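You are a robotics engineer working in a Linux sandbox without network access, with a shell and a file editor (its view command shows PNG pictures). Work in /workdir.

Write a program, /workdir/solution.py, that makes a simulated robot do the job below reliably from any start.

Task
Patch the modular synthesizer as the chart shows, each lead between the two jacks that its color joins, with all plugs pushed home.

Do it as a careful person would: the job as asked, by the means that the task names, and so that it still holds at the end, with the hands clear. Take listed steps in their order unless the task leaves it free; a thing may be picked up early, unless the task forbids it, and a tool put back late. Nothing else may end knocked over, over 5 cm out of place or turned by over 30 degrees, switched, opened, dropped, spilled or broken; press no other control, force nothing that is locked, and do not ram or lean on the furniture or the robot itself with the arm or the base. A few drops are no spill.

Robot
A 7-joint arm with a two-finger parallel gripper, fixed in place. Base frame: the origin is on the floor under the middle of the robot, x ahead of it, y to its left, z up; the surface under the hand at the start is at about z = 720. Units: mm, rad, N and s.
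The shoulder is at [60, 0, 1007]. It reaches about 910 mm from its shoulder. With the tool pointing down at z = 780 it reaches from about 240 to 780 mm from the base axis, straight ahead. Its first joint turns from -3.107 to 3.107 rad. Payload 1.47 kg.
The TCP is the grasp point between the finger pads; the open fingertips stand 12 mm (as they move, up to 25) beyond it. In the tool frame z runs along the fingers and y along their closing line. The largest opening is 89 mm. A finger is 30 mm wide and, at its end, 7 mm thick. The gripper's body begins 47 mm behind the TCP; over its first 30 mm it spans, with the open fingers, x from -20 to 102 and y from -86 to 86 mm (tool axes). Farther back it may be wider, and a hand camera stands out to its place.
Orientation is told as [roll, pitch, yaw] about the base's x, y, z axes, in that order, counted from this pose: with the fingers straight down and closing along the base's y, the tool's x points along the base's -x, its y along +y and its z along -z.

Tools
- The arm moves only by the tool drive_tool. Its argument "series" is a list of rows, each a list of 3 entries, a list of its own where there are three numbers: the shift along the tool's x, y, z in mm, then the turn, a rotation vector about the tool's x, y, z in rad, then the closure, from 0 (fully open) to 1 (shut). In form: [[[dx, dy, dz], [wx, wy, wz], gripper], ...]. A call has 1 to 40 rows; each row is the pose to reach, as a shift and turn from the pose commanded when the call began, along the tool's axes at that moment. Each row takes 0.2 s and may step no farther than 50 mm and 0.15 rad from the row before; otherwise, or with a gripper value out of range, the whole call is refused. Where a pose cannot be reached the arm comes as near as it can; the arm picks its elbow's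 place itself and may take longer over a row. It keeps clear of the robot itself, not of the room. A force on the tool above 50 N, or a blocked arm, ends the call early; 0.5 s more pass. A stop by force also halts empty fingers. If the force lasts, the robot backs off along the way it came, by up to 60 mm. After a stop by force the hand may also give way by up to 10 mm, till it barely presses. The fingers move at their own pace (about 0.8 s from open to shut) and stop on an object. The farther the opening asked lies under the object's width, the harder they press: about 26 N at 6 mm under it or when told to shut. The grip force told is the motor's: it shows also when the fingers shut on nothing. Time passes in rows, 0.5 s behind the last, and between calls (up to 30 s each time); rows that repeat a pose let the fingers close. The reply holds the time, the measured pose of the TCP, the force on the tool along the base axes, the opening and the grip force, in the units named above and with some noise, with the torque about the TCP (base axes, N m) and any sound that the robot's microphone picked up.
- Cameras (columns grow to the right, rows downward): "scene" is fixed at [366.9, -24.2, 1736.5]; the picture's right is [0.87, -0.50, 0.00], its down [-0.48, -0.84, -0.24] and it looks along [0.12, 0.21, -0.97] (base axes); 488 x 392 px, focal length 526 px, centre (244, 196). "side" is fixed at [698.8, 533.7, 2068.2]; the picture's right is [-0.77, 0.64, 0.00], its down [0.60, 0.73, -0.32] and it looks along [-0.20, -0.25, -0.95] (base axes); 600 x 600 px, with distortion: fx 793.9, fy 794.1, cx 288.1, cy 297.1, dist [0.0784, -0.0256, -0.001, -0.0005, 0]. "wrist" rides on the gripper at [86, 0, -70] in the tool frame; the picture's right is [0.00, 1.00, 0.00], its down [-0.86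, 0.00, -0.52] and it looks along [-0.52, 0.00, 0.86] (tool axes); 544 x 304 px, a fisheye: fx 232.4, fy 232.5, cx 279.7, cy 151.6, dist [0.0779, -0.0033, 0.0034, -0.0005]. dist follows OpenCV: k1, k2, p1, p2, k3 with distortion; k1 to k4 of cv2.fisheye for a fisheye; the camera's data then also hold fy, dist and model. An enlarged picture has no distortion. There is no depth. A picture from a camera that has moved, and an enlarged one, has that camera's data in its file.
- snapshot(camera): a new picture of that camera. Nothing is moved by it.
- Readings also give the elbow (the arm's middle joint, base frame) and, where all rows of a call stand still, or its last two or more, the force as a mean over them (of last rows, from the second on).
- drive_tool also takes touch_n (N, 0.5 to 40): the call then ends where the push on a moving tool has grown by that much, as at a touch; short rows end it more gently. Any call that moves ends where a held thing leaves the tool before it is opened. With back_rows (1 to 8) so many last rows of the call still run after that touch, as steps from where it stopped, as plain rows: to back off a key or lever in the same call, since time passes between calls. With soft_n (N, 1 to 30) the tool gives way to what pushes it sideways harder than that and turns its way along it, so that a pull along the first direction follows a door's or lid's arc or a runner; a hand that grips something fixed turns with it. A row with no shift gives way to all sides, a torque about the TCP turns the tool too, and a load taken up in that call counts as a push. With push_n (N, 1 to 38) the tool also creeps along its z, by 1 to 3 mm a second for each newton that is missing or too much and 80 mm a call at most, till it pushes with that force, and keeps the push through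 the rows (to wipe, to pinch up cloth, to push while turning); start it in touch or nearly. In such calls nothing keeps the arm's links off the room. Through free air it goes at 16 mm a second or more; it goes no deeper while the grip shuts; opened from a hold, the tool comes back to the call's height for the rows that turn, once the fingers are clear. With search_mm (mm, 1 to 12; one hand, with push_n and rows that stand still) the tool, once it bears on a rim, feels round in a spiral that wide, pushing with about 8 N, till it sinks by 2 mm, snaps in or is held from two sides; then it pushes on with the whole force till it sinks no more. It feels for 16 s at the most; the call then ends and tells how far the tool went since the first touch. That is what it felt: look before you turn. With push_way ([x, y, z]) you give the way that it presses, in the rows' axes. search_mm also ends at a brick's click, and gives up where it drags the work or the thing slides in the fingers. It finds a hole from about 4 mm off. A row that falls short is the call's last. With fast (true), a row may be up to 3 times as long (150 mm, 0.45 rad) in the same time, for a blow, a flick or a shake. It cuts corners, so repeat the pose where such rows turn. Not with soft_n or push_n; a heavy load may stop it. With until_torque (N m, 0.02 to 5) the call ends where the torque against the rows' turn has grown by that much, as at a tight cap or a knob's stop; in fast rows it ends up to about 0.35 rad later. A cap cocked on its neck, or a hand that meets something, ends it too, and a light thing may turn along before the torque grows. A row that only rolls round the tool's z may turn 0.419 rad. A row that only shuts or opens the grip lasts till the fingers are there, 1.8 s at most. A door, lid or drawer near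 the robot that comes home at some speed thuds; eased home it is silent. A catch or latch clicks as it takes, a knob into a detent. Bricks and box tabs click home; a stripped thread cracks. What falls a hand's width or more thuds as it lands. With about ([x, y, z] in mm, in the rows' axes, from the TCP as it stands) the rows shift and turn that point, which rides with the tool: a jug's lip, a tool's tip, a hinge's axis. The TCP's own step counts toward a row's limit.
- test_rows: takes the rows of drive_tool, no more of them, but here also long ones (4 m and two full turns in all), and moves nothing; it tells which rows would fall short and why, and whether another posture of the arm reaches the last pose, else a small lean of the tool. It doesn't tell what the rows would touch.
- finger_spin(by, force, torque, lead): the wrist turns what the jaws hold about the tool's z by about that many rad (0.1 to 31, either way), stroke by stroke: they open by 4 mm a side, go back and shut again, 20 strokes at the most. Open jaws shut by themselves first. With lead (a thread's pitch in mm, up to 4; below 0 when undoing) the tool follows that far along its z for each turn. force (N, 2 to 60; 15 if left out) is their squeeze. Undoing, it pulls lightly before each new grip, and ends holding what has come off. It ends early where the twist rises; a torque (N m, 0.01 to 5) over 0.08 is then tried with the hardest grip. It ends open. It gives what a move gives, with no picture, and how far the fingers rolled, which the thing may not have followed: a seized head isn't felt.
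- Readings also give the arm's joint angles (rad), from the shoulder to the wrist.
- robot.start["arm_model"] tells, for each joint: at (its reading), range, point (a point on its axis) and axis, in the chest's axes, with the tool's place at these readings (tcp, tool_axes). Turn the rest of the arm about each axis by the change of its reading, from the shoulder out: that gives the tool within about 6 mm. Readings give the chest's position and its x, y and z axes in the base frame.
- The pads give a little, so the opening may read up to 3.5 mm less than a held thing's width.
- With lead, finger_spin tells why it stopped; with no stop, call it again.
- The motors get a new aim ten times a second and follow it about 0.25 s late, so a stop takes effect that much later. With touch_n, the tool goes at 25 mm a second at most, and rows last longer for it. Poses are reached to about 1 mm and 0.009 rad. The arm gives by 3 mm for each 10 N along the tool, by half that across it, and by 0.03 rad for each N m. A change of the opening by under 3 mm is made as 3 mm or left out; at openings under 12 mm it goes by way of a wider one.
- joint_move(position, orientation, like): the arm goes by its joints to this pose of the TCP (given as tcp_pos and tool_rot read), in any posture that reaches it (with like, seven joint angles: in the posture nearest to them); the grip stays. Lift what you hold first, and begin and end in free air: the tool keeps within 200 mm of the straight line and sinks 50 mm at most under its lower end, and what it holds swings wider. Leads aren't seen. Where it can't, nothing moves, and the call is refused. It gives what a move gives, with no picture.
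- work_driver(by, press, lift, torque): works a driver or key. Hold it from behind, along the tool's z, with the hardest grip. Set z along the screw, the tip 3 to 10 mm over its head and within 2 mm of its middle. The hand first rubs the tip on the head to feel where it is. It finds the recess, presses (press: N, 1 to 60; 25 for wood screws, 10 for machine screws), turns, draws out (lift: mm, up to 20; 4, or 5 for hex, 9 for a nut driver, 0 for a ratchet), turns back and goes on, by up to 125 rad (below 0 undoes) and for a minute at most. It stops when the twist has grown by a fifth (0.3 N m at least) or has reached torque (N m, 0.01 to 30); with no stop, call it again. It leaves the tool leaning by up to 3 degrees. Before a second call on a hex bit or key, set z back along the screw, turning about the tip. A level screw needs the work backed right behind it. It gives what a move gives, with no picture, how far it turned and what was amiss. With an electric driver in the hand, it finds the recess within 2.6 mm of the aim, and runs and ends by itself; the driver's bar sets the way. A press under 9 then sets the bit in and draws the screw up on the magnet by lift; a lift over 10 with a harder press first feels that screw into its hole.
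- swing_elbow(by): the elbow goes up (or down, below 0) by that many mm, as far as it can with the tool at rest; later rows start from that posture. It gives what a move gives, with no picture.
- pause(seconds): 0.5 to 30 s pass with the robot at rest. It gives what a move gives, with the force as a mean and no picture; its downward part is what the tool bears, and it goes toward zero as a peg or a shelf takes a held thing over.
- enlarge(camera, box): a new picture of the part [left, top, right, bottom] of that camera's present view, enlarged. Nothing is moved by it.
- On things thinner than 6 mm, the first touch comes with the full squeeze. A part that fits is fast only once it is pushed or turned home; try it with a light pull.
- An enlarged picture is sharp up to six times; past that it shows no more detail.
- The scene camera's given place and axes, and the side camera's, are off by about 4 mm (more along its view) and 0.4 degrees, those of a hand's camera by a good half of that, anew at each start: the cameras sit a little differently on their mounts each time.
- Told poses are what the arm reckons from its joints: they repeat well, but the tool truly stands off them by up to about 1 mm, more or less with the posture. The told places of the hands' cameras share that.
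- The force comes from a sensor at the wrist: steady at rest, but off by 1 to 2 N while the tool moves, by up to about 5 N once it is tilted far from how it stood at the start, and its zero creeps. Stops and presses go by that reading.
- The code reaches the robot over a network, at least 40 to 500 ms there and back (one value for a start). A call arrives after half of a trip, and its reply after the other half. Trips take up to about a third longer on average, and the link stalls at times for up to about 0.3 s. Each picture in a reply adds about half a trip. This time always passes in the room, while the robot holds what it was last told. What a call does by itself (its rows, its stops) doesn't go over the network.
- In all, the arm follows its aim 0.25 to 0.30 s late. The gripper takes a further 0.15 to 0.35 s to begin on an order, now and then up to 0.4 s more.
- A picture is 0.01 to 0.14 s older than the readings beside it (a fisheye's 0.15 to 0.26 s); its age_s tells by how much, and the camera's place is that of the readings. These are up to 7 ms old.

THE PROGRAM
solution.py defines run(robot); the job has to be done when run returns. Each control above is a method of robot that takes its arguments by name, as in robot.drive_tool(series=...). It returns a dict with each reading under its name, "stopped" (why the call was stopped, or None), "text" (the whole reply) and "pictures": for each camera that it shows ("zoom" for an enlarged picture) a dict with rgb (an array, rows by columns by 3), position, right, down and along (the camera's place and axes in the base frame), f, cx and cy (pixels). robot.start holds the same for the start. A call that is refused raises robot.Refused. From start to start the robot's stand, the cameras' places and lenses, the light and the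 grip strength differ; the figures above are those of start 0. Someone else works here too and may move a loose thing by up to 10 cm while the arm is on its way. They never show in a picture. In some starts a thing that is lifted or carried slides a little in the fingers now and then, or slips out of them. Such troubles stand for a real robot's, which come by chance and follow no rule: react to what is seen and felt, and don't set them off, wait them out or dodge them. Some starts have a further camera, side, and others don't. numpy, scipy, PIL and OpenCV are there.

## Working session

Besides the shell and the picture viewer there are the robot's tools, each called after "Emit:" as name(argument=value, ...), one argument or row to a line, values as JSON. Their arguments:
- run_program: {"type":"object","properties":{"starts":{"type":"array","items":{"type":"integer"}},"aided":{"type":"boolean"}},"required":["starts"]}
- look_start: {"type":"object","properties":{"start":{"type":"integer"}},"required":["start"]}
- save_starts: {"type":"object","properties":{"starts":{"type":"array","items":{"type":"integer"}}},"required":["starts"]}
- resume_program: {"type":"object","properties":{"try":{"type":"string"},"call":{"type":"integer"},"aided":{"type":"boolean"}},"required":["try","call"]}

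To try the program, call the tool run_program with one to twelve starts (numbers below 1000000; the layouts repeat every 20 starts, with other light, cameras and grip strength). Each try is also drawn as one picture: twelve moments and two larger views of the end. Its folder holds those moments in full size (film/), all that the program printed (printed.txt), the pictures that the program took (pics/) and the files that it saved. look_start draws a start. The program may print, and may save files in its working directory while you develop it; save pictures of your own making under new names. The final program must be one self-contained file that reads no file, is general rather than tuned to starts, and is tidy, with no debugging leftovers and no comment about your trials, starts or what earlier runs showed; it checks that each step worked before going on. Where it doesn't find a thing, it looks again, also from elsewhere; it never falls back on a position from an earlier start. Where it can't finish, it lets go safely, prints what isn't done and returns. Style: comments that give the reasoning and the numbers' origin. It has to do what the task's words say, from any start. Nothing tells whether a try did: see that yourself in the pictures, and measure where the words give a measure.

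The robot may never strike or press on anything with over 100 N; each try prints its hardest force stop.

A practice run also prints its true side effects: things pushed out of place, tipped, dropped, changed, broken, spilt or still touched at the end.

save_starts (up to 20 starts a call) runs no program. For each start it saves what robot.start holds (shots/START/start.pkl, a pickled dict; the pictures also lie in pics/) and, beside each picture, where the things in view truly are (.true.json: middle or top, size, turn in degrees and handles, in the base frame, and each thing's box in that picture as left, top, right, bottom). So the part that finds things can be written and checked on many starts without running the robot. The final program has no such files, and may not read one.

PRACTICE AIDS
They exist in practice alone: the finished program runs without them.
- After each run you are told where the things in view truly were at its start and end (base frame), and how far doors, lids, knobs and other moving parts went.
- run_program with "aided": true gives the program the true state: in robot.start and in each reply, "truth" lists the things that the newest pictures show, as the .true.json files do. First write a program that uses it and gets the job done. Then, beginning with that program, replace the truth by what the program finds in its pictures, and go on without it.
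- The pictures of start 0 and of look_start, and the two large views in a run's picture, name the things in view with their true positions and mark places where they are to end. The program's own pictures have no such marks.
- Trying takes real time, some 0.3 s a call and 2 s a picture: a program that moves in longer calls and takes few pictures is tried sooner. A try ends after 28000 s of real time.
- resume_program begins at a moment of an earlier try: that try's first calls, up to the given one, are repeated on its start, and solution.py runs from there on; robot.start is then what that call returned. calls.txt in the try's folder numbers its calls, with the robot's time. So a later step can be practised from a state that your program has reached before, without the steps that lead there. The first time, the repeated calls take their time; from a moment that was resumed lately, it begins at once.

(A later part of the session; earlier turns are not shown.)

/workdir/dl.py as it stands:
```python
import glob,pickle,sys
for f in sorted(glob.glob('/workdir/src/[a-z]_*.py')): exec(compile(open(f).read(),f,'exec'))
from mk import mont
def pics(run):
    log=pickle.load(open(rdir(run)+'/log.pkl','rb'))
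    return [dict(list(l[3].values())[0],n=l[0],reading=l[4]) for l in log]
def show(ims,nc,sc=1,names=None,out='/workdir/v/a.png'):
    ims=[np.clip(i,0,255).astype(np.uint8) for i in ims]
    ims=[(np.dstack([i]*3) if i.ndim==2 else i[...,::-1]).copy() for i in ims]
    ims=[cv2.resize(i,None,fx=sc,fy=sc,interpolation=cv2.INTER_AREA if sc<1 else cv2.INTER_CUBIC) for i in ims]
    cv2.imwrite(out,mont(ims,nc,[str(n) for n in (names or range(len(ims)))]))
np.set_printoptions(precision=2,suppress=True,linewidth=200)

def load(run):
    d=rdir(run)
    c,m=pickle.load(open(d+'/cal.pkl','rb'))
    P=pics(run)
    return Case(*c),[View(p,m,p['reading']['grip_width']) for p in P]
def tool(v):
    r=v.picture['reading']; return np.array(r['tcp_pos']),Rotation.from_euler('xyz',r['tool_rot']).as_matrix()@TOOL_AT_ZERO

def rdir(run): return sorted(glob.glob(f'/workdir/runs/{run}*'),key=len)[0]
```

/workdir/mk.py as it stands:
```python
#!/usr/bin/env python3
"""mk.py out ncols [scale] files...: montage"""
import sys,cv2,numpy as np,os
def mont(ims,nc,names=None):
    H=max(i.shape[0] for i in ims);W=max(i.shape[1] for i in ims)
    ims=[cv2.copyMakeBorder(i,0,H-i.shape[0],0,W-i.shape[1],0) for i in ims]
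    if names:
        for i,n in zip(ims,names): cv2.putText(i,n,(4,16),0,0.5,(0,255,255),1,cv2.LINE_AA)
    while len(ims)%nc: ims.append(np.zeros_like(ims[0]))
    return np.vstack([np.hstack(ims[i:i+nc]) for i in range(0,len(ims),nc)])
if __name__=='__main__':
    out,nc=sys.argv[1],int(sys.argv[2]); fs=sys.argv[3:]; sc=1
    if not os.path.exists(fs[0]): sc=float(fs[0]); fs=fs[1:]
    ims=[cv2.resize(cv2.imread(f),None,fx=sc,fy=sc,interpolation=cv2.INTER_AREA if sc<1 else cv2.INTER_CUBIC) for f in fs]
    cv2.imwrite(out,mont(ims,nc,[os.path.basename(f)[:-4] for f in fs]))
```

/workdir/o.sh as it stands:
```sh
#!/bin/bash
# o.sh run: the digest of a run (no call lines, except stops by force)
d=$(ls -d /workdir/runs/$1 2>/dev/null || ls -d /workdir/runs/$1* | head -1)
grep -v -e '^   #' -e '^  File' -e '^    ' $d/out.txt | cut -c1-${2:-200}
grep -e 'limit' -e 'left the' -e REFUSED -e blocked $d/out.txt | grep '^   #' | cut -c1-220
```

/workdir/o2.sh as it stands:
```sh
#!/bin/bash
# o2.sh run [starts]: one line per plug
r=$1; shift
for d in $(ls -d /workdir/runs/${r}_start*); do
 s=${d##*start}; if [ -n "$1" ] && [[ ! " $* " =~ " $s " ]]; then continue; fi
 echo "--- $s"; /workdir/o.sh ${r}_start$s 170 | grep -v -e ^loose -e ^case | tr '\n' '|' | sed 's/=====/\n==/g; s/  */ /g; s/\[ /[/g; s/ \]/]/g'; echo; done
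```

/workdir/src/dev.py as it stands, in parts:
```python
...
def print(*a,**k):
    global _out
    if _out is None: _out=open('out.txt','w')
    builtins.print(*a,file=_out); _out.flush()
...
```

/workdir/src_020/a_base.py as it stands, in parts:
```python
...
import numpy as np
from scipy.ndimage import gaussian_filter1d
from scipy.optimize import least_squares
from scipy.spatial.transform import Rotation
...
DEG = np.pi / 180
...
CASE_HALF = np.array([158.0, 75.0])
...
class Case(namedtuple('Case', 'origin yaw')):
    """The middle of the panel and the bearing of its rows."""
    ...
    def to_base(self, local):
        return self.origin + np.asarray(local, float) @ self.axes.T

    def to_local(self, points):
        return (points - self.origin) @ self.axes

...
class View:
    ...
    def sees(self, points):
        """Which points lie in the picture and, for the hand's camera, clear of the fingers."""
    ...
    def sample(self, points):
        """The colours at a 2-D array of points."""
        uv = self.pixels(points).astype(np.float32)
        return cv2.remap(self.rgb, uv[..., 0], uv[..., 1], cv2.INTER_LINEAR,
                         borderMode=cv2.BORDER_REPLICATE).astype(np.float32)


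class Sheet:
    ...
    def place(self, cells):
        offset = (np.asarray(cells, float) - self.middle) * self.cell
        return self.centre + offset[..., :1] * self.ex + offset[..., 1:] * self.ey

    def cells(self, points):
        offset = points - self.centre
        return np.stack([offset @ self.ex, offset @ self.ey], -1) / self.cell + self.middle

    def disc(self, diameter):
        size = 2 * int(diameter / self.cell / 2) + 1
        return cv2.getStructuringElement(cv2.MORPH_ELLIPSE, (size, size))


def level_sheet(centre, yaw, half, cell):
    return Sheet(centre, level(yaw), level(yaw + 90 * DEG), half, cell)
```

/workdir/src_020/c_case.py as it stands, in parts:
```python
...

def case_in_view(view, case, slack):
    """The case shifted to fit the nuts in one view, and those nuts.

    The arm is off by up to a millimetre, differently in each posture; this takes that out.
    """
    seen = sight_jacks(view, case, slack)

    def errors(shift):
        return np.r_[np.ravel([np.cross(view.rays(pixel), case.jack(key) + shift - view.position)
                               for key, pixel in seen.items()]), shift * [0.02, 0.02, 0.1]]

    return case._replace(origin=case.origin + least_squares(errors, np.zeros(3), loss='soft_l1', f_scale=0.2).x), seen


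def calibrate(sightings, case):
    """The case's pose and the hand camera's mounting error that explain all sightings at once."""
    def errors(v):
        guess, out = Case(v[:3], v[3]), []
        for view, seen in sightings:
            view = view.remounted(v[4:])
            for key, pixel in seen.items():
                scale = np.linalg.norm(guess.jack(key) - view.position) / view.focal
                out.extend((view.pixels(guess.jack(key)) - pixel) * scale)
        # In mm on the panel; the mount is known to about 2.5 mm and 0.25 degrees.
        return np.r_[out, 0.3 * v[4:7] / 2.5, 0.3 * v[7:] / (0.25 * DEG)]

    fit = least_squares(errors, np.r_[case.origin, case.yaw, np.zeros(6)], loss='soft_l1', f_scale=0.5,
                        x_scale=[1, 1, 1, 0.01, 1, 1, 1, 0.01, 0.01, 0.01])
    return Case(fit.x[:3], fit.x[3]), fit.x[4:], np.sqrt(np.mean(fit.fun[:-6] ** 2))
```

```bash
cd /workdir && ./o2.sh 024 | sed 's/close \[[^|]*|ground[^|]*|T picked[^|]*|//; s/miss[^|]*|//g' | cut -c1-420; python3 -c "
from dl import *
c,V=load('024_start0')
O=[v for v in V if v.picture['reading']['label']=='overview']
print(len(O))
show([v.rgb for v in O[:8]],4,0.8)
"
```

```text
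--- 0

== white (3, 0)|T swung (-0.5,13.3) 32|yaw -180|T hover (-0.2,13.1) 33|nut True 3 [0.29 0.66 0.31]|touch [0.3 0.9 -11.8] 33.0|in [0.3 0.9 -11.8] 33.0|T in (0.3,13.5) 32|push 24 3.2 6.8 snap|T home 786.0 tilt 1|
== white (4, 1)|T swung (0.3,14.4) 34|yaw 135|T hover (0.2,13.5) 33|nut True 3 [0.21 0.66 0.37]|touch [-0.9 0.3 -11.2] 33.1|in [-0.9 0.3 -11.2] 33.1|T in (-0.2,14.1) 31|push 24 2.8 6.8 snap|T home 786.0 tilt 1|
== blue (4, 0)|T swung (0.3,13.4) 30|yaw -30|T hover (0.7,13.1) 30|nut True 1 [0.36 1.1 0.05]|touch [1.1 -0.2 -6.4] 29.9|T touch (0.5,14.1) 30|soft [1.3 -0.4 -15.7] 30.0|in [1.3 -0.4 -15.7] 30.0|T in (0.7,13.7) 30|push 24 -1.9 8.4 snap|T home 786.0 tilt 0|
== blue (2, 0)|T swung (1.0,14.0) 26|yaw 105|T hover (0.9,13.5) 25|nut True 3 [0.47 0.34 0.54]|touch [-1.1 0.6 -12.2] 25.1|in [-1.1 0.6 -12.2] 25.1|T in (0.8,13.0) 24|push 24 -33.8 0.0 None|push 38 -34.0 0.0 None|T NOT HOME 788.0 tilt 93|
== green (1, 0)|T swung (0.5,13.6) 30|yaw -165|T hover (0.8,13.0) 31|nut True 3 [0.13 0.47 0.39]|touch [-0.1 0.4 -12.3] 31.1|in [-0.1 0.4 -12.3] 31.1|T in (1.3,13.0) 30|push 24 2.2 7.2 snap|T home 786.0 tilt 1|
== green (3, 1)|T swung (1.3,13.4) 28|yaw 120|T hover (0.8,13.1) 27|nut False 2 [0.28 0.79 0.59]|touch [0.2 0. -2.6] 27.3|T touch (1.6,13.9) 29|soft [-1.1 0.7 -8.3] 27.8|in [-1.1 0.7 -8.3] 27.8|T in (1.1,13.5) 29|push 24 -30.7 0.0 None|push 38 -31.0 0.0 None|
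== yellow (2, 1)|T swung (1.4,13.3) 30|yaw 105|T hover (0.7,13.3) 30|nut True 3 [0.46 0.78 0.48]|touch [0.2 0.4 -12.7] 30.3|in [0.2 0.4 -12.7] 30.3|T in (0.8,13.1) 30|push 24 1.4 7.6 snap|T home 786.0 tilt 0|
== yellow (0, 0)|T swung (0.5,13.6) 30|yaw 105|T hover (0.4,13.8) 30|nut True 2 [0.63 0.73 0.63]|touch [-0.6 0.5 -12.3] 30.1|in [-0.6 0.5 -12.3] 30.1|T in (0.7,13.1) 30|push 24 1.2 7.6 snap|
== red (0, 1)|T swung (0.5,14.1) 32|yaw 165|T hover (-0.3,13.5) 32|nut False 0 [0. 0. 0.]|touch [0.4 -0.3 -0.6] 32.0|T touch (-0.1,14.0) 32|soft [0.5 -0.3 -0.6] 32.1|search [8. 2.3 -1.4] 32.3|Traceback (most recent call last):|<run_path>.Trouble: no entry|| #183 shift n=16 {'push_n': 24, 'soft_n': 1} t=276.3 p=[-0.3 -37.1 23.2] F=[1.3 0.3 1.2] w=0.0 q=[0.2 0.3 0.3 2.2 -0.1 0.7 -0.4] stopped in row 11: the force on th
--- 1

== white (3, 0)|T swung (-0.3,13.7) 26|yaw -180|T hover (-0.0,13.6) 26|nut True 2 [0.08 0.21 -0.03]|touch [-0.4 -0.5 -2.1] 25.9|T touch (0.2,13.7) 26|soft [-0.5 0.9 -12.1] 26.0|in [-0.5 0.9 -12.1] 26.0|T in (0.2,13.6) 26|push 24 1.0 7.6 snap|T home 786.0 tilt 1|
== white (4, 1)|T swung (-0.5,13.4) 23|yaw 120|T hover (-0.3,13.5) 23|nut True 2 [0.44 -0.58 0.03]|touch [-0.3 0.5 -11.4] 22.7|in [-0.3 0.5 -11.4] 22.7|T in (-0.0,13.2) 23|push 24 2.8 7.3 snap|T home 786.0 tilt 1|
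== blue (4, 0)|T swung (1.0,13.8) 27|yaw -30|T hover (0.6,12.6) 27|nut True 1 [-0.5 0.37 0.02]|touch [0.1 -0.3 -1.3] 27.1|T touch (0.8,13.6) 27|soft [1.3 0.2 -10.6] 26.9|in [1.3 0.2 -10.6] 26.9|T in (0.6,13.4) 27|push 24 4.1 8.4 None|push 38 -1.1 8.4 snap|T home 786.0 tilt 0|
== blue (2, 0)|T swung (-0.3,13.8) 36|yaw 105|T hover (-0.0,14.1) 36|nut True 3 [0.84 -0.02 0.41]|touch [0.4 0.2 -2.2] 35.9|T touch (0.1,13.4) 36|soft [-0.8 0.6 -7.5] 36.1|in [-0.8 0.6 -7.5] 36.1|T in (0.2,14.2) 36|push 24 -32.9 0.0 None|push 38 -32.9 0.0 None|
== green (1, 0)|T swung (0.9,13.8) 29|yaw -165|T hover (1.1,13.8) 29|nut True 3 [0.67 0.67 -0.19]|touch [0.3 -0.3 -1.9] 28.8|T touch (0.7,14.2) 29|soft [-0.2 1.1 -6.4] 28.8|in [-0.2 1.1 -6.4] 28.8|T in (1.2,13.4) 29|push 24 17.7 0.0 None|push 38 -33.1 0.0 None|
== green (3, 1)|T swung (0.8,14.4) 28|yaw 120|T hover (0.1,13.6) 28|nut True 1 [1.89 -0.37 -0.]|touch [-0.2 -0.2 -1.8] 28.8|T touch (0.2,14.0) 28|soft [-1. 0.3 -6.3] 28.8|in [-1. 0.3 -6.3] 28.8|T in (0.5,13.3) 28|push 24 2.6 7.3 snap|T home 786.0 tilt 1|Traceback (most recent call last):|<run_path>.Trouble: no loose yellow plug is in sight|| #232 shift n=16 {'push_n': 24, 'soft_n': 1} t=367.4 p=[-59. -35.8 74.7] F=[0
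--- 2

== white (3, 0)|T swung (-0.8,13.5) 23|yaw -180|T hover (-0.1,13.9) 23|nut True 2 [0.23 0.17 0.28]|touch [0.2 -0.4 -2.3] 23.1|T touch (0.1,13.9) 23|soft [0.1 0.9 -8.2] 23.1|in [0.1 0.9 -8.2] 23.1|T in (-0.7,13.2) 23|push 24 -32.0 26.4 None|push 38 -31.5 25.2 None|T NOT HOME 787.0 tilt 90|
== white (4, 1)|T swung (-0.4,13.5) 23|yaw -180|T hover (0.0,14.1) 23|nut False 0 [0. 0. 0.]|touch [0.1 0.1 -6.4] 22.9|T touch (-0.3,13.9) 23|soft [0.1 0.1 -6.4] 23.0|in [0.1 0.1 -6.4] 23.0|T in (-0.3,13.8) 23|push 24 25.7 2.7 None|push 38 8.7 2.7 snap|T home 786.0 tilt 1|T home 787.0 tilt 90|
== blue (4, 0)|T swung (0.1,13.8) 26|yaw -30|T hover (0.9,14.0) 27|nut True 1 [-2.22 -2.65 -0.08]|touch [0.7 0.7 -2.2] 26.6|T touch (0.1,14.2) 27|soft [0.9 -0.6 -8.7] 26.8|in [0.9 -0.6 -8.7] 26.8|T in (0.2,13.6) 27|push 24 4.5 6.8 snap|T home 786.0 tilt 1|
== blue (2, 0)|T swung (1.1,13.5) 33|yaw -30|T hover (0.4,14.0) 37|nut True 4 [-0.5 -1.3 -0.34]|touch [0.6 -0.6 -4.2] 36.7|T touch (0.4,14.7) 37|soft [0.6 -0.8 -11.] 36.8|in [0.6 -0.8 -11.] 36.8|T in (0.5,14.9) 37|push 24 -0.2 8.3 snap|T home 787.0 tilt 88|
== green (1, 0)|T swung (0.5,13.6) 24|yaw -165|T hover (0.4,13.8) 24|nut True 2 [-0.15 -1.1 -0.19]|touch [-0.3 -0.3 -1.9] 23.8|T touch (-0.2,14.1) 24|soft [0.3 1. -6.2] 23.8|in [0.3 1. -6.2] 23.8|T in (-0.1,13.7) 23|push 24 22.0 0.0 None|push 38 19.2 0.0 None|T NOT HOME 810.0 tilt 17|
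== green (3, 1)|T swung (0.9,13.2) 26|yaw -180|T hover (0.7,13.3) 26|nut True 2 [-1.46 -1.65 0.55]|touch [-0.5 0.9 -2.7] 26.0|T touch (1.6,13.9) 26|soft [-0.9 1. -9.] 26.1|in [-0.9 1. -9.] 26.1|T in (1.1,13.8) 26|T boot (-2.3,36.4) 10|push 24 -24.2 25.7 None|push 38 -33.0 24.0 None|T NOT HOME 795.0 tilt 107|
== yellow (2, 1)|T swung (-0.5,14.4) 35|yaw -180|Traceback (most recent call last):|<run_path>.Trouble: the arm fell short of its aim|| #73 shift n=16 {'push_n': 38, 'soft_n': 1} t=111.9 p=[58.6 -27.9 25.5] F=[-2.7 -2.6 31.1] w=25.2 q=[0.5 0.7 0.2 1.5 -0.1 0.9 -1.6] stopped in row 7: the force on the tool passed its limit at 64 N (the | #116 shift n=16 {'push_n': 24, 'soft_n': 1} t=174.1 p=[114.6 14. 82.7] F=[-3.6 -1
8
```

View /workdir/v/a.png

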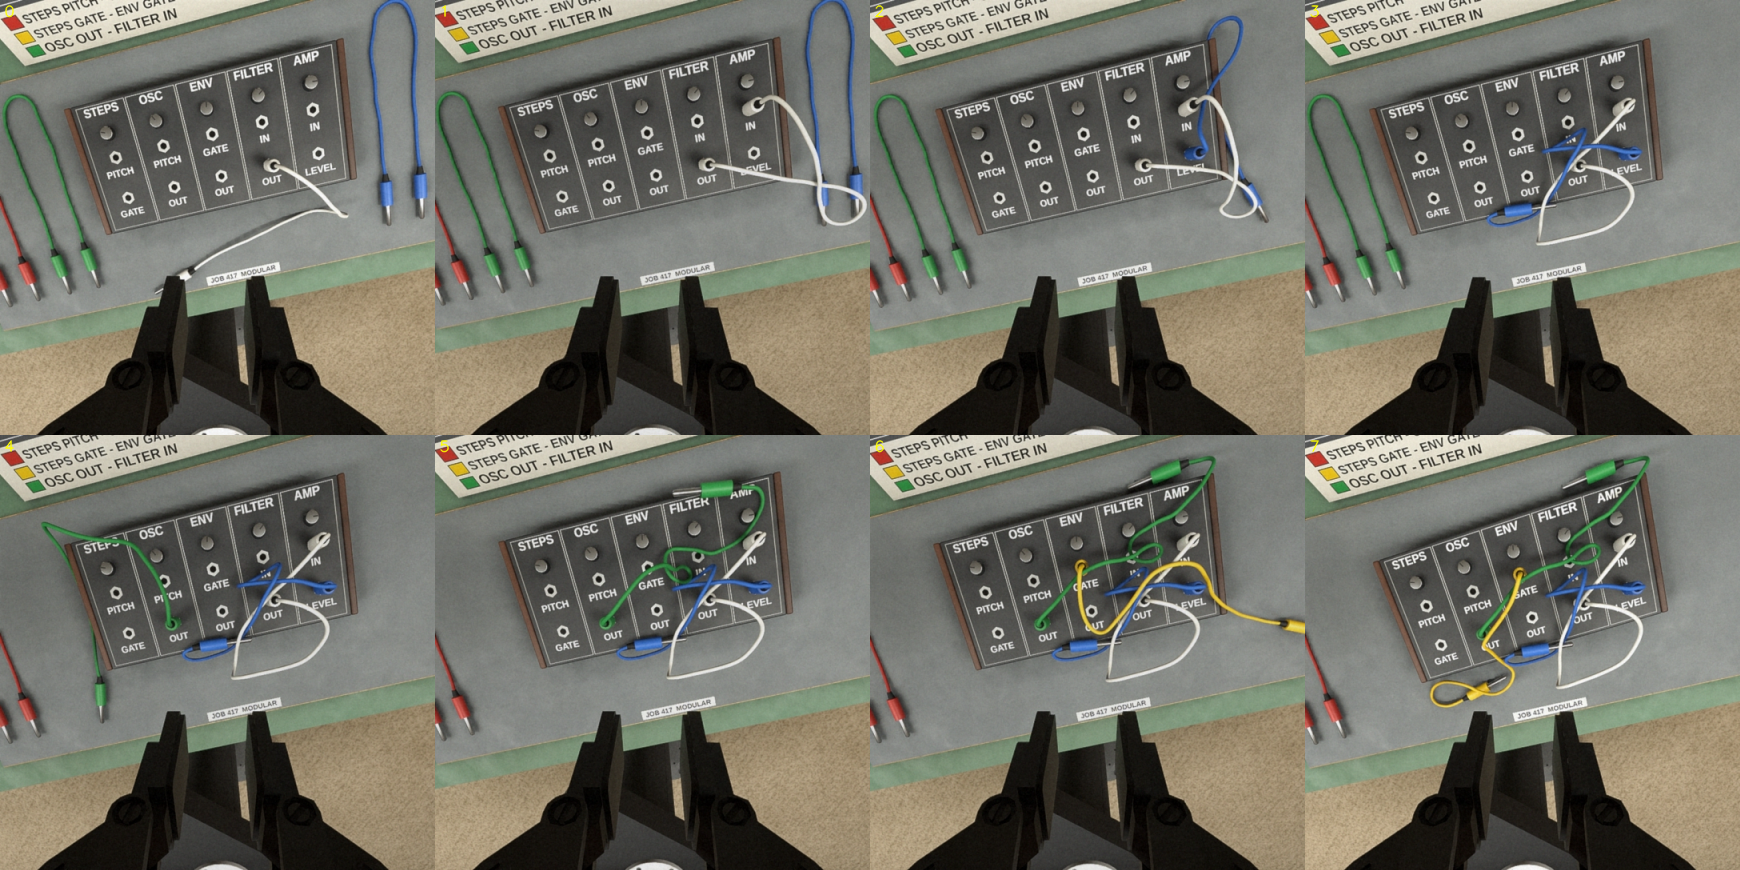

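```bash
cd /workdir && awk '/===== yellow \(0, 0\)/,/===== red/' runs/024_start0/out.txt | grep -v ' test ' | cut -c1-200 | tail -32; python3 -c "
from dl import *
c,V=load('024_start0')
O=[v for v in V if v.picture['reading']['label'].split()[0] in ('in','boot','home','NOT') and v.picture['reading']['label'].split()[-1] in ('blue','green','yellow')]
O=O[3:6]+O[9:12]+O[15:18]
show([v.rgb for v in O],3,0.75,[v.picture['reading']['label'] for v in O])
"
```

```text
T swung (0.5,13.6) 30
yaw 105
   #336 move n=26  t=514.2 p=[-117.8  -31.5   73.1] F=[ 0.9 -0.4 -1.6] w=13.7 q=[ 0.8  0.5  0.1  1.6 -0.1  1.5 -0.1]  
   #337 enlarge pic85 _dev
T hover (0.4,13.8) 30
   #338 enlarge pic86 insert
nut True 2 [0.63 0.73 0.63]
   #339 move n=3  t=515.6 p=[-118.4  -28.6   53.3] F=[ 0.9  0.  -1.6] w=13.7 q=[ 0.8  0.6  0.1  1.6 -0.1  1.5 -0.1]  
   #340 move n=2  t=516.6 p=[-117.5  -28.5   54.3] F=[ 0.8 -0.2 -1.6] w=13.7 q=[ 0.8  0.6  0.1  1.6 -0.1  1.5 -0.1]  
   #341 shift n=19 {'touch_n': 3} t=521.0 p=[-118.1  -29.3   36.6] F=[ 0.6 -0.6  0.5] w=13.7 q=[ 0.8  0.6  0.1  1.6 -0.1  1.4 -0.1]  
touch [ -0.6   0.5 -12.3] 30.1
in [ -0.6   0.5 -12.3] 30.1
   #342 enlarge pic87 _dev
T in (0.7,13.1) 30
   #343 shift n=3  t=522.7 p=[-117.9  -29.2   35.6] F=[ 1.5  0.  -1. ] w=25.1 q=[ 0.8  0.6  0.1  1.6 -0.1  1.4 -0.1]  
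   #344 move n=6  t=524.5 p=[-115.3  -34.2   77.7] F=[ 2.3  0.6 -3.3] w=25.1 q=[ 0.7  0.1  0.1  2.2 -0.   0.8 -0.2]  
   #345 shift n=3  t=526.3 p=[-115.5  -34.    78.4] F=[ 1.5  0.4 -1.8] w=7.6 q=[ 0.7  0.1  0.1  2.2 -0.   0.8 -0.2]  
   #346 enlarge pic88 _dev
   #347 shift n=16 {'push_n': 24, 'soft_n': 1} t=530.2 p=[-117.1  -31.5   58.2] F=[-0.4 -0.5 16.7] w=7.6 q=[ 0.7  0.2  0.1  2.2 -0.   0.7 -0.2] snap 
push 24 1.2 7.6 snap
   #348 shift n=9 {'push_n': 2, 'soft_n': 1} t=532.6 p=[-117.4  -32.    58.4] F=[3.1 1.8 4.8] w=7.6 q=[ 0.7  0.2  0.1  2.2 -0.   0.8 -0.2]  
   #349 shift n=3  t=534.6 p=[-117.1  -33.7   55.5] F=[ 1.6  0.4 -0.4] w=25.1 q=[ 0.7  0.2  0.1  2.2 -0.   0.8 -0.2]  
   #350 shift n=5  t=536.2 p=[-117.1  -34.3  125.9] F=[ 0.8 -0.2 -1.2] w=25.1 q=[ 0.7  0.1  0.1  2.1 -0.   0.9 -0.2] pop 
   #351 enlarge pic89 _dev
   #352 move n=2  t=537.3 p=[-117.4  -34.6  135. ] F=[ 1.3 -0.2 -1.7] w=25.1 q=[ 0.7  0.   0.1  2.1 -0.   1.  -0.2]  
   #353 tidy_posture n=0  t=539.2 p=[  -0.6 -119.6  219.7] F=[ 1.  -0.2 -1.1] w=25.1 q=[ 0.5 -0.3 -0.   2.2 -0.   1.2  0. ]  
   #355 move n=6  t=541.9 p=[-12.9 -84.  270.6] F=[ 0.9 -0.2 -1.5] w=25.1 q=[ 0.5 -0.4  0.   2.3  0.   1.  -0. ]  
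   #356 enlarge pic90 look
   #358 move n=11  t=544.8 p=[-297.3 -166.8  206. ] F=[ 0.6  0.1 -1.4] w=25.1 q=[ 1.  -0.5  0.3  2.5  0.2  0.9 -0.2]  
   #359 enlarge pic91 look
loose r(-306,-109,-44;-90) r(-351,-109,-43;-90)
===== red (0, 1)
```

View /workdir/v/a.png

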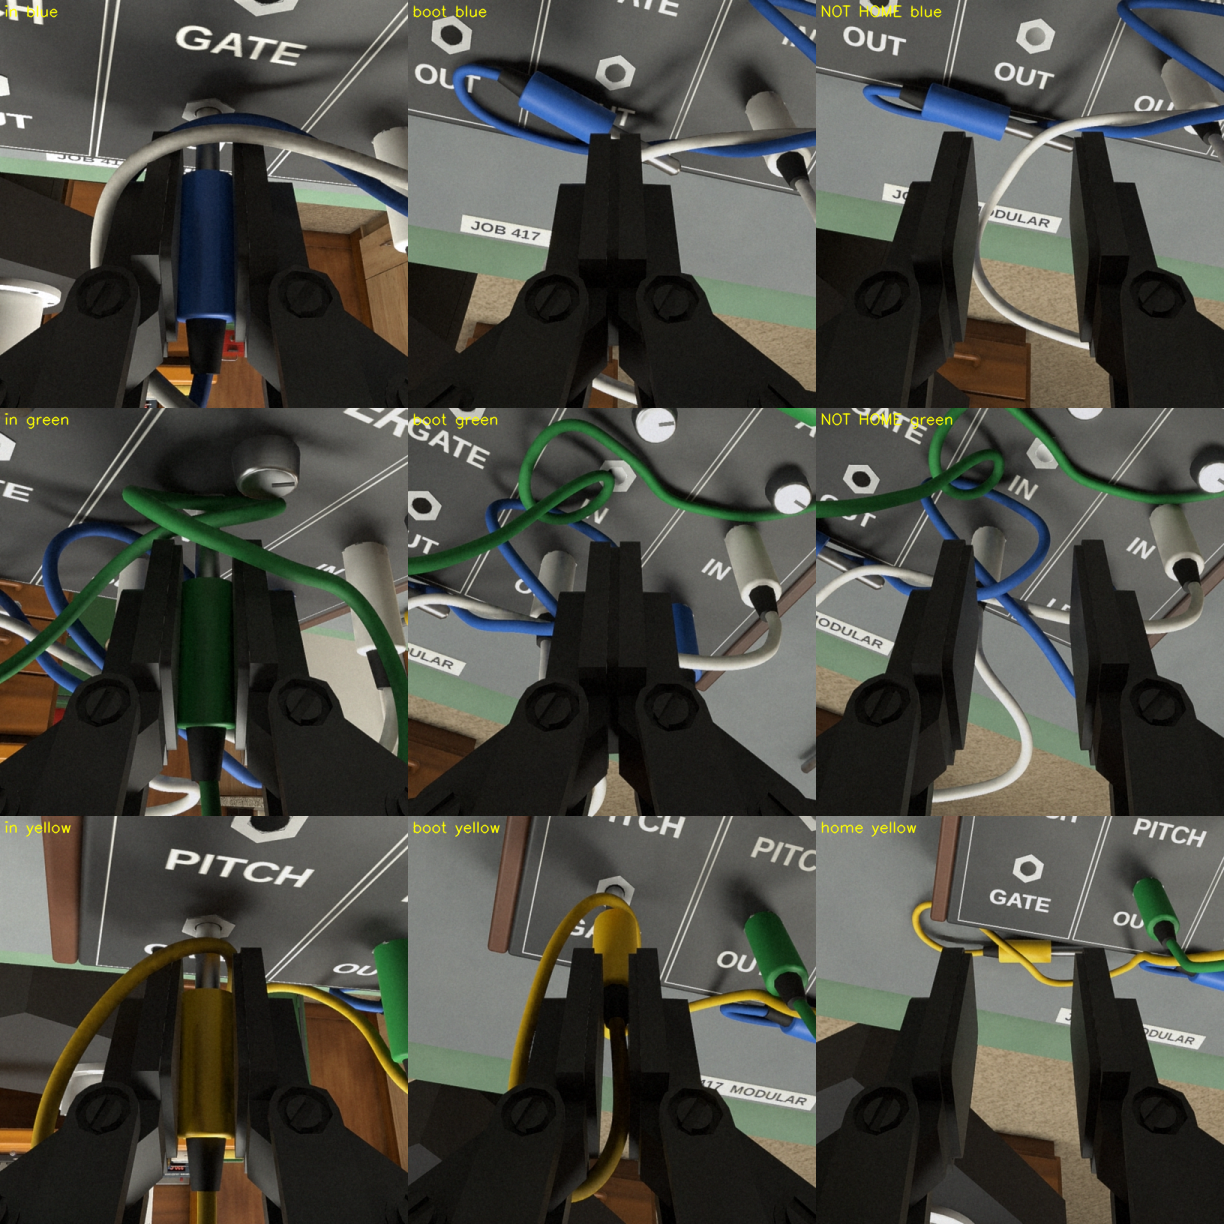

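```bash
cd /workdir && grep -h ^case runs/024_start*/out.txt; python3 -c "
import json,glob,numpy as np
for s in (0,1,2,9,4,5,10,11,12,13):
    f=sorted(glob.glob(f'shots/{s}/pics/*scene*.true.json'))[0]
    T=json.load(open(f)); T=T if isinstance(T,list) else T.get('things',T)
    if s==0:
        for t in T: print(t)
    for t in T:
        if 'synth' in t['name']:
            c=np.array(t.get('centre',t.get('top')));print(s,t['name'],c,t.get('yaw'),round(np.degrees(np.arctan2(c[1],c[0]-60))))
" | cut -c1-220; nproc; grep -B6 -A3 'fell short' runs/024_start2/out.txt | cut -c1-200; grep -n 'test ' runs/024_start2/out.txt | tail -3; tail -22 runs/024_start2/out.txt | head -8 | cut -c1-200
```

```text
case Case(origin=array([487.67, 275.56, 781.15]), yaw=np.float64(-0.7864403138445156)) [ 2.16  1.82 -4.49 -0.   -0.    0.  ] 0.12118708510713774
case Case(origin=array([417.32, 417.69, 780.28]), yaw=np.float64(-0.7822453862484708)) [-0.99 -0.62 -1.85 -0.   -0.   -0.  ] 0.13949703655482504
case Case(origin=array([523.85, 453.06, 780.05]), yaw=np.float64(-0.7887571335801119)) [ 1.1  -0.4   2.29 -0.   -0.    0.  ] 0.12533941322222822
{'name': 'red patch lead', 'centre': [268.0, 522.0, 732.0], 'corners': [[321.0, 594.0, 732.0], [179.0, 465.0, 737.0], [210.0, 433.0, 737.0], [341.0, 571.0, 732.0]], 'top_z': 737.0, 'box': [64, 79, 86, 96]}
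{'name': 'red patch plug', 'centre': [154.0, 441.0, 737.0], 'size': [14.0, 14.0, 72.0], 'yaw': -45.0, 'tilt': 90, 'foot_top_z': [730.0, 744.0]}
{'name': 'red patch plug', 'centre': [186.0, 409.0, 737.0], 'size': [14.0, 14.0, 72.0], 'yaw': -45.0, 'tilt': 90, 'foot_top_z': [730.0, 744.0], 'box': [48, 169, 63, 202]}
{'name': 'yellow patch lead', 'centre': [734.0, 56.0, 732.0], 'corners': [[783.0, 132.0, 732.0], [645.0, -2.0, 737.0], [677.0, -34.0, 737.0], [808.0, 109.0, 732.0]], 'top_z': 737.0, 'box': [366, 154, 407, 252]}
{'name': 'yellow patch plug', 'centre': [621.0, -26.0, 737.0], 'size': [14.0, 14.0, 72.0], 'yaw': -45.0, 'tilt': 90, 'foot_top_z': [730.0, 744.0], 'box': [358, 246, 369, 284]}
{'name': 'yellow patch plug', 'centre': [653.0, -58.0, 737.0], 'size': [14.0, 14.0, 72.0], 'yaw': -45.0, 'tilt': 90, 'foot_top_z': [730.0, 744.0], 'box': [381, 252, 393, 290]}
{'name': 'green patch lead', 'centre': [335.0, 455.0, 732.0], 'corners': [[388.0, 527.0, 732.0], [246.0, 398.0, 737.0], [278.0, 366.0, 737.0], [411.0, 509.0, 732.0]], 'top_z': 737.0, 'box': [85, 95, 136, 180]}
{'name': 'green patch plug', 'centre': [222.0, 374.0, 737.0], 'size': [14.0, 14.0, 72.0], 'yaw': -45.0, 'tilt': 90, 'foot_top_z': [730.0, 744.0], 'box': [72, 174, 87, 209]}
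{'name': 'green patch plug', 'centre': [254.0, 342.0, 737.0], 'size': [14.0, 14.0, 72.0], 'yaw': -45.0, 'tilt': 90, 'foot_top_z': [730.0, 744.0], 'box': [94, 179, 109, 214]}
{'name': 'blue patch lead', 'centre': [667.0, 123.0, 732.0], 'corners': [[716.0, 194.0, 732.0], [578.0, 65.0, 737.0], [610.0, 34.0, 737.0], [739.0, 172.0, 732.0]], 'top_z': 737.0, 'box': [317, 144, 360, 240]}
{'name': 'blue patch plug', 'centre': [554.0, 41.0, 737.0], 'size': [14.0, 14.0, 72.0], 'yaw': -45.0, 'tilt': 90, 'foot_top_z': [730.0, 744.0], 'box': [308, 234, 320, 271]}
{'name': 'blue patch plug', 'centre': [586.0, 10.0, 737.0], 'size': [14.0, 14.0, 72.0], 'yaw': -45.0, 'tilt': 90, 'foot_top_z': [730.0, 744.0], 'box': [332, 240, 343, 277]}
{'name': 'white patch lead', 'centre': [415.0, 156.0, 732.0], 'corners': [[358.0, 245.0, 737.0], [326.0, 213.0, 737.0], [464.0, 82.0, 732.0], [487.0, 111.0, 732.0]], 'top_z': 737.0, 'box': [166, 212, 268, 260]}
{'name': 'white patch plug', 'centre': [302.0, 237.0, 737.0], 'size': [14.0, 14.0, 72.0], 'yaw': -145.0, 'tilt': 90, 'foot_top_z': [730.0, 744.0], 'box': [130, 224, 167, 237]}
{'name': 'white patch plug', 'centre': [334.0, 269.0, 737.0], 'size': [14.0, 14.0, 72.0], 'yaw': 62.0, 'tilt': 90, 'foot_top_z': [730.0, 744.0], 'box': [138, 202, 174, 215]}
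{'name': 'modular synthesizer case', 'centre': [488.0, 276.0, 759.0], 'size': [316.0, 150.0, 58.0], 'yaw': -45.0, 'tilt': 0, 'foot_top_z': [730.0, 788.0], 'box': [131, 108, 311, 223]}
0 modular synthesizer case [488. 276. 759.] -45.0 33
1 modular synthesizer case [417. 417. 759.] -45.0 49
2 modular synthesizer case [523. 452. 759.] -45.0 44
9 modular synthesizer case [453. 311. 759.] -45.0 38
4 modular synthesizer case [559. 276. 759.] -45.0 29
5 modular synthesizer case [523. 382. 759.] -45.0 40
11 modular synthesizer case [523. 382. 759.] -45.0 40
12 modular synthesizer case [523. 452. 759.] -45.0 44
13 modular synthesizer case [453. 311. 759.] -45.0 38
2
    self.insert(colour, key)
    ~~~~~~~~~~~^^^^^^^^^^^^^
  File "solution.py", line 855, in insert
    self.hand.move(*self.route(over(110)), over(25), step=30)
    ~~~~~~~~~~~~~~^^^^^^^^^^^^^^^^^^^^^^^^^^^^^^^^^^^^^^^^^^^
  File "solution.py", line 288, in move
    raise Trouble('the arm fell short of its aim')
<run_path>.Trouble: the arm fell short of its aim

472:   #343 test row 4, 5, 6, 7 (row 4: the arm is stretched; short by 56.0 mm and 0.454 rad; another posture of the arm reaches the last pose)
473:   #344 test row 5, 6, 7, 8, 9 (row 5: the arm is stretched; short by 32.0 mm and 0.471 rad; another posture of the arm reaches the last pose)
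474:   #345 test None
   #344 test row 5, 6, 7, 8, 9 (row 5: the arm is stretched; short by 32.0 mm and 0.471 rad; another posture of the arm reaches the last pose)
   #345 test None
yaw -180
   #346 move n=23  t=524.8 p=[ 49.5 -10.5 149.1] F=[ 0.2 -0.3  0.2] w=13.6 q=[ 0.7  1.1  0.   0.4 -0.2  1.9 -0.6]  
   #347 move n=14  t=526.0 p=[ 48.9 -11.  149.7] F=[ 0.1 -0.3  0.1] w=13.6 q=[ 0.8  1.1  0.   0.4 -0.2  1.9 -0.6]  
Traceback (most recent call last):
  File "solution.py", line 971, in run
    try: body(spy)
```

```bash
cd /workdir && cp -r src src_024 && python3 - <<'E'
s=open('src/c_case.py').read()
i=s.index('def case_in_view'); j=s.index('def calibrate')
s=s[:i]+s[j:]
s=s.rstrip('\n')+'''


def print_on(view, sheet):
    """How much brighter than its surroundings each cell of a sheet is: the panel's white print."""
    pale = np.log(view.sample(sheet.points).min(2) + 15)
    return np.minimum(cv2.morphologyEx(pale, cv2.MORPH_TOPHAT, sheet.disc(5)), 0.8)


class PanelMap:
    """The print of the bare panel. It finds the case again when plugs and cords cover the jacks."""

    def __init__(self, views, case):
        sheet = level_sheet(case.origin, case.yaw, CASE_HALF - [10, 3], 0.5)
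        layers = np.ma.array([print_on(view, sheet) for view in views],
                             mask=[~view.sees(sheet.points) for view in views])
        self.image = np.ma.median(layers, axis=0).filled(0).astype(np.float32)
        self.points = case.to_local(sheet.points[self.image > 0.4])

    def locate(self, view, case, reach, turns):
        """The case within reach and one of the turns of a pose, or None where too little fits."""
        coarse = cv2.resize(self.image, None, fx=1 / 3, fy=1 / 3, interpolation=cv2.INTER_AREA)
        found = []
        for by in turns:
            sheet = level_sheet(case.origin, case.yaw + by, CASE_HALF + reach, 1.5)
            fit = cv2.matchTemplate(print_on(view, sheet) * view.sees(sheet.points), coarse, cv2.TM_CCOEFF)
            _, score, _, corner = cv2.minMaxLoc(fit)
            found.append((score, by, sheet.place(corner + (np.array(coarse.shape[::-1]) - 1) / 2)))
        _, by, origin = max(found, key=lambda entry: entry[0])
        sheet = level_sheet(origin, case.yaw + by, CASE_HALF, 0.5)
        points = self.points[view.sees(Case(origin, case.yaw + by).to_base(self.points))]
        if len(points) < 0.2 * len(self.points):
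            return None
        image = cv2.GaussianBlur(print_on(view, sheet), (0, 0), 1.5)

        def moved(v):
            return Case(origin + [v[0], v[1], 0.0], case.yaw + by + v[2] / 100)

        def brightness(v):
            return map_coordinates(image, sheet.cells(moved(v).to_base(points)).T[::-1], order=1).mean()

        best = minimize(lambda v: -brightness(v), np.zeros(3), method='Nelder-Mead',
                        options={'initial_simplex': np.vstack([np.zeros(3), np.eye(3)]), 'xatol': 0.03}).x
        # A true fit is at least twice as bright as one that is 3 mm off.
        return moved(best) if brightness(best) > 1.8 * brightness(best + [2.1, 2.1, 0]) else None


'''
open('src/c_case.py','w').write(s)
s=open('src/a_base.py').read()
s=s.replace('import gaussian_filter1d','import gaussian_filter1d, map_coordinates').replace('import least_squares','import least_squares, minimize')
open('src/a_base.py','w').write(s)
E
cat > t1.py <<'E'
from dl import *
import time
for run in ('024_start0','024_start1','024_start2'):
    c,V=load(run)
    M=PanelMap(V[:5],c)
    if run[-1]=='0': show([M.image*300],1,1.5)
    print(run,len(M.points))
    for v in V:
        r=v.picture['reading']
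        if r['label'] in('overview',):
            t0=time.time()
            f=M.locate(v,c,25,np.arange(-8,9,2)*DEG)
            tr=[t for t in r['truth'] if 'synth' in t['name']]
            print(r['label'],None if f is None else (np.round(f.origin[:2],1),round(f.yaw/DEG,2)),tr and (tr[0]['centre'],tr[0]['yaw']),round(time.time()-t0,2))
E
python3 t1.py
```

```text
024_start0 21408
overview None ([488.0, 276.0, 759.0], -45.0) 0.16
overview None ([488.0, 276.0, 759.0], -45.0) 0.16
overview None ([488.0, 276.0, 759.0], -45.0) 0.16
overview None ([488.0, 276.0, 759.0], -45.0) 0.17
overview None ([488.0, 276.0, 759.0], -45.0) 0.16
overview None ([488.0, 276.0, 759.0], -45.0) 0.18
overview None ([488.0, 276.0, 759.0], -45.0) 0.17
overview None ([484.0, 269.0, 759.0], -42.0) 0.16
024_start1 20420
overview None ([417.0, 417.0, 759.0], -45.0) 0.16
overview None ([417.0, 417.0, 759.0], -45.0) 0.16
overview None ([417.0, 417.0, 759.0], -45.0) 0.17
overview None ([417.0, 417.0, 759.0], -45.0) 0.16
overview None ([419.0, 417.0, 759.0], -45.0) 0.16
overview None ([419.0, 417.0, 759.0], -45.0) 0.15
024_start2 21498
overview None ([523.0, 452.0, 759.0], -45.0) 0.16
overview None ([524.0, 453.0, 759.0], -45.0) 0.16
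overview None ([523.0, 451.0, 759.0], -46.0) 0.16
overview None ([523.0, 451.0, 759.0], -46.0) 0.15
overview None ([523.0, 450.0, 759.0], -46.0) 0.15
overview None ([523.0, 450.0, 759.0], -46.0) 0.15
```

View /workdir/v/a.png

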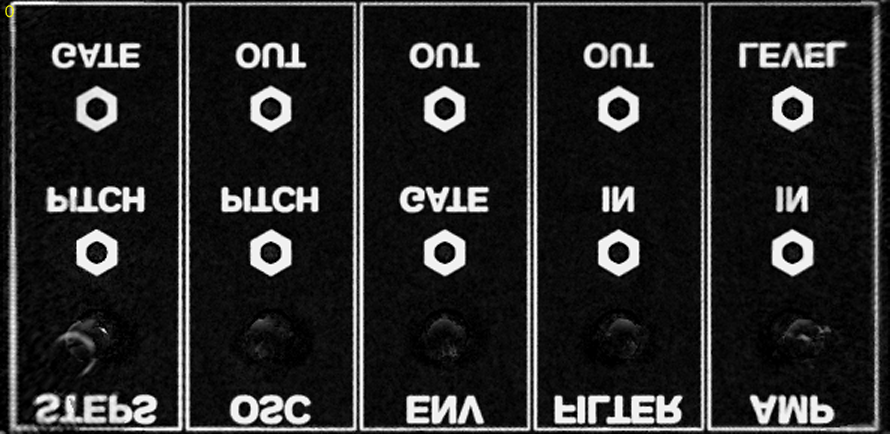

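```bash
cd /workdir && python3 - <<'E'
s=open('src/c_case.py').read()
s=s.replace('''        # A true fit is at least twice as bright as one that is 3 mm off.
        return moved(best) if brightness(best) > 1.8 * brightness(best + [2.1, 2.1, 0]) else None
''','''        self.q = (brightness(best), brightness(best + [5, 5, 0]), len(points) / len(self.points))
        return moved(best) if brightness(best) > 2 * brightness(best + [5, 5, 0]) else None
''')
open('src/c_case.py','w').write(s)
E
cat > t1.py <<'E'
from dl import *
import time
for run in ('024_start0','024_start1','024_start2'):
    c,V=load(run)
    M=PanelMap(V[:5],c)
    print(run,c.origin)
    for v in V:
        r=v.picture['reading']
        if r['label'] in('overview',):
            f=M.locate(v,c,25,np.arange(-8,9,2)*DEG);q=M.q
            tr=[t for t in r['truth'] if 'synth' in t['name']]
            g=M.locate(v,c._replace(origin=c.to_base([60,0,0])),25,np.arange(-8,9,2)*DEG);q2=M.q
            h=M.locate(v,c._replace(origin=c.to_base([30,45,0])),25,np.arange(-8,9,2)*DEG);q3=M.q
            print(None if f is None else (np.round(f.origin[:2],1),float(round(f.yaw/DEG,2))),tr and (tr[0]['centre'][:2],tr[0]['yaw']),np.array(q),np.array(q2),np.array(q3))
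E
python3 t1.py
```

```text
024_start0 [487.67 275.56 781.15]
(array([487.3, 275.6]), -45.06) ([488.0, 276.0], -45.0) [0.51 0.24 1.  ] [0.36 0.19 1.  ] [0.24 0.16 0.99]
(array([487.7, 275.9]), -45.06) ([488.0, 276.0], -45.0) [0.5  0.23 1.  ] [0.36 0.19 1.  ] [0.23 0.16 0.99]
(array([487.7, 275.9]), -45.06) ([488.0, 276.0], -45.0) [0.49 0.23 1.  ] [0.34 0.18 1.  ] [0.22 0.16 0.99]
(array([487.7, 275.9]), -45.06) ([488.0, 276.0], -45.0) [0.49 0.23 1.  ] [0.34 0.18 1.  ] [0.23 0.16 0.99]
(array([487.8, 275.8]), -45.06) ([488.0, 276.0], -45.0) [0.47 0.23 1.  ] [0.32 0.18 1.  ] [0.22 0.16 0.99]
None ([488.0, 276.0], -45.0) [0.46 0.23 1.  ] [0.31 0.18 1.  ] [0.22 0.16 0.98]
None ([488.0, 276.0], -45.0) [0.45 0.23 1.  ] [0.31 0.18 1.  ] [0.21 0.16 0.99]
(array([483.5, 268.3]), -41.71) ([484.0, 269.0], -42.0) [0.45 0.22 1.  ] [0.31 0.18 1.  ] [0.2  0.16 0.99]
024_start1 [417.32 417.69 780.28]
(array([417.3, 418. ]), -44.82) ([417.0, 417.0], -45.0) [0.45 0.2  1.  ] [0.31 0.15 1.  ] [0.2  0.13 1.  ]
(array([417. , 417.7]), -44.81) ([417.0, 417.0], -45.0) [0.44 0.2  1.  ] [0.3  0.15 1.  ] [0.19 0.13 1.  ]
(array([417. , 418.4]), -44.82) ([417.0, 417.0], -45.0) [0.42 0.19 1.  ] [0.29 0.15 1.  ] [0.19 0.13 1.  ]
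(array([417.3, 418. ]), -44.82) ([417.0, 417.0], -45.0) [0.43 0.2  1.  ] [0.29 0.15 1.  ] [0.19 0.13 1.  ]
(array([418.4, 417.7]), -44.82) ([419.0, 417.0], -45.0) [0.41 0.19 1.  ] [0.28 0.14 1.  ] [0.18 0.12 1.  ]
(array([418.4, 417.2]), -44.95) ([419.0, 417.0], -45.0) [0.4  0.19 1.  ] [0.27 0.15 1.  ] [0.18 0.13 1.  ]
024_start2 [523.85 453.06 780.05]
(array([524.2, 453.1]), -45.2) ([523.0, 452.0], -45.0) [0.56 0.25 1.  ] [0.39 0.19 1.  ] [0.25 0.17 1.  ]
(array([524.2, 453.8]), -45.18) ([524.0, 453.0], -45.0) [0.55 0.26 1.  ] [0.39 0.21 1.  ] [0.24 0.17 1.  ]
(array([523.1, 451.2]), -46.22) ([523.0, 451.0], -46.0) [0.52 0.25 1.  ] [0.37 0.2  1.  ] [0.23 0.17 1.  ]
(array([523.3, 451.1]), -46.21) ([523.0, 451.0], -46.0) [0.52 0.25 1.  ] [0.37 0.19 1.  ] [0.23 0.17 1.  ]
(array([522.9, 451. ]), -46.05) ([523.0, 450.0], -46.0) [0.5  0.24 1.  ] [0.35 0.19 1.  ] [0.22 0.17 1.  ]
(array([522.7, 451.1]), -46.06) ([523.0, 450.0], -46.0) [0.49 0.24 1.  ] [0.34 0.19 1.  ] [0.22 0.17 1.  ]
```

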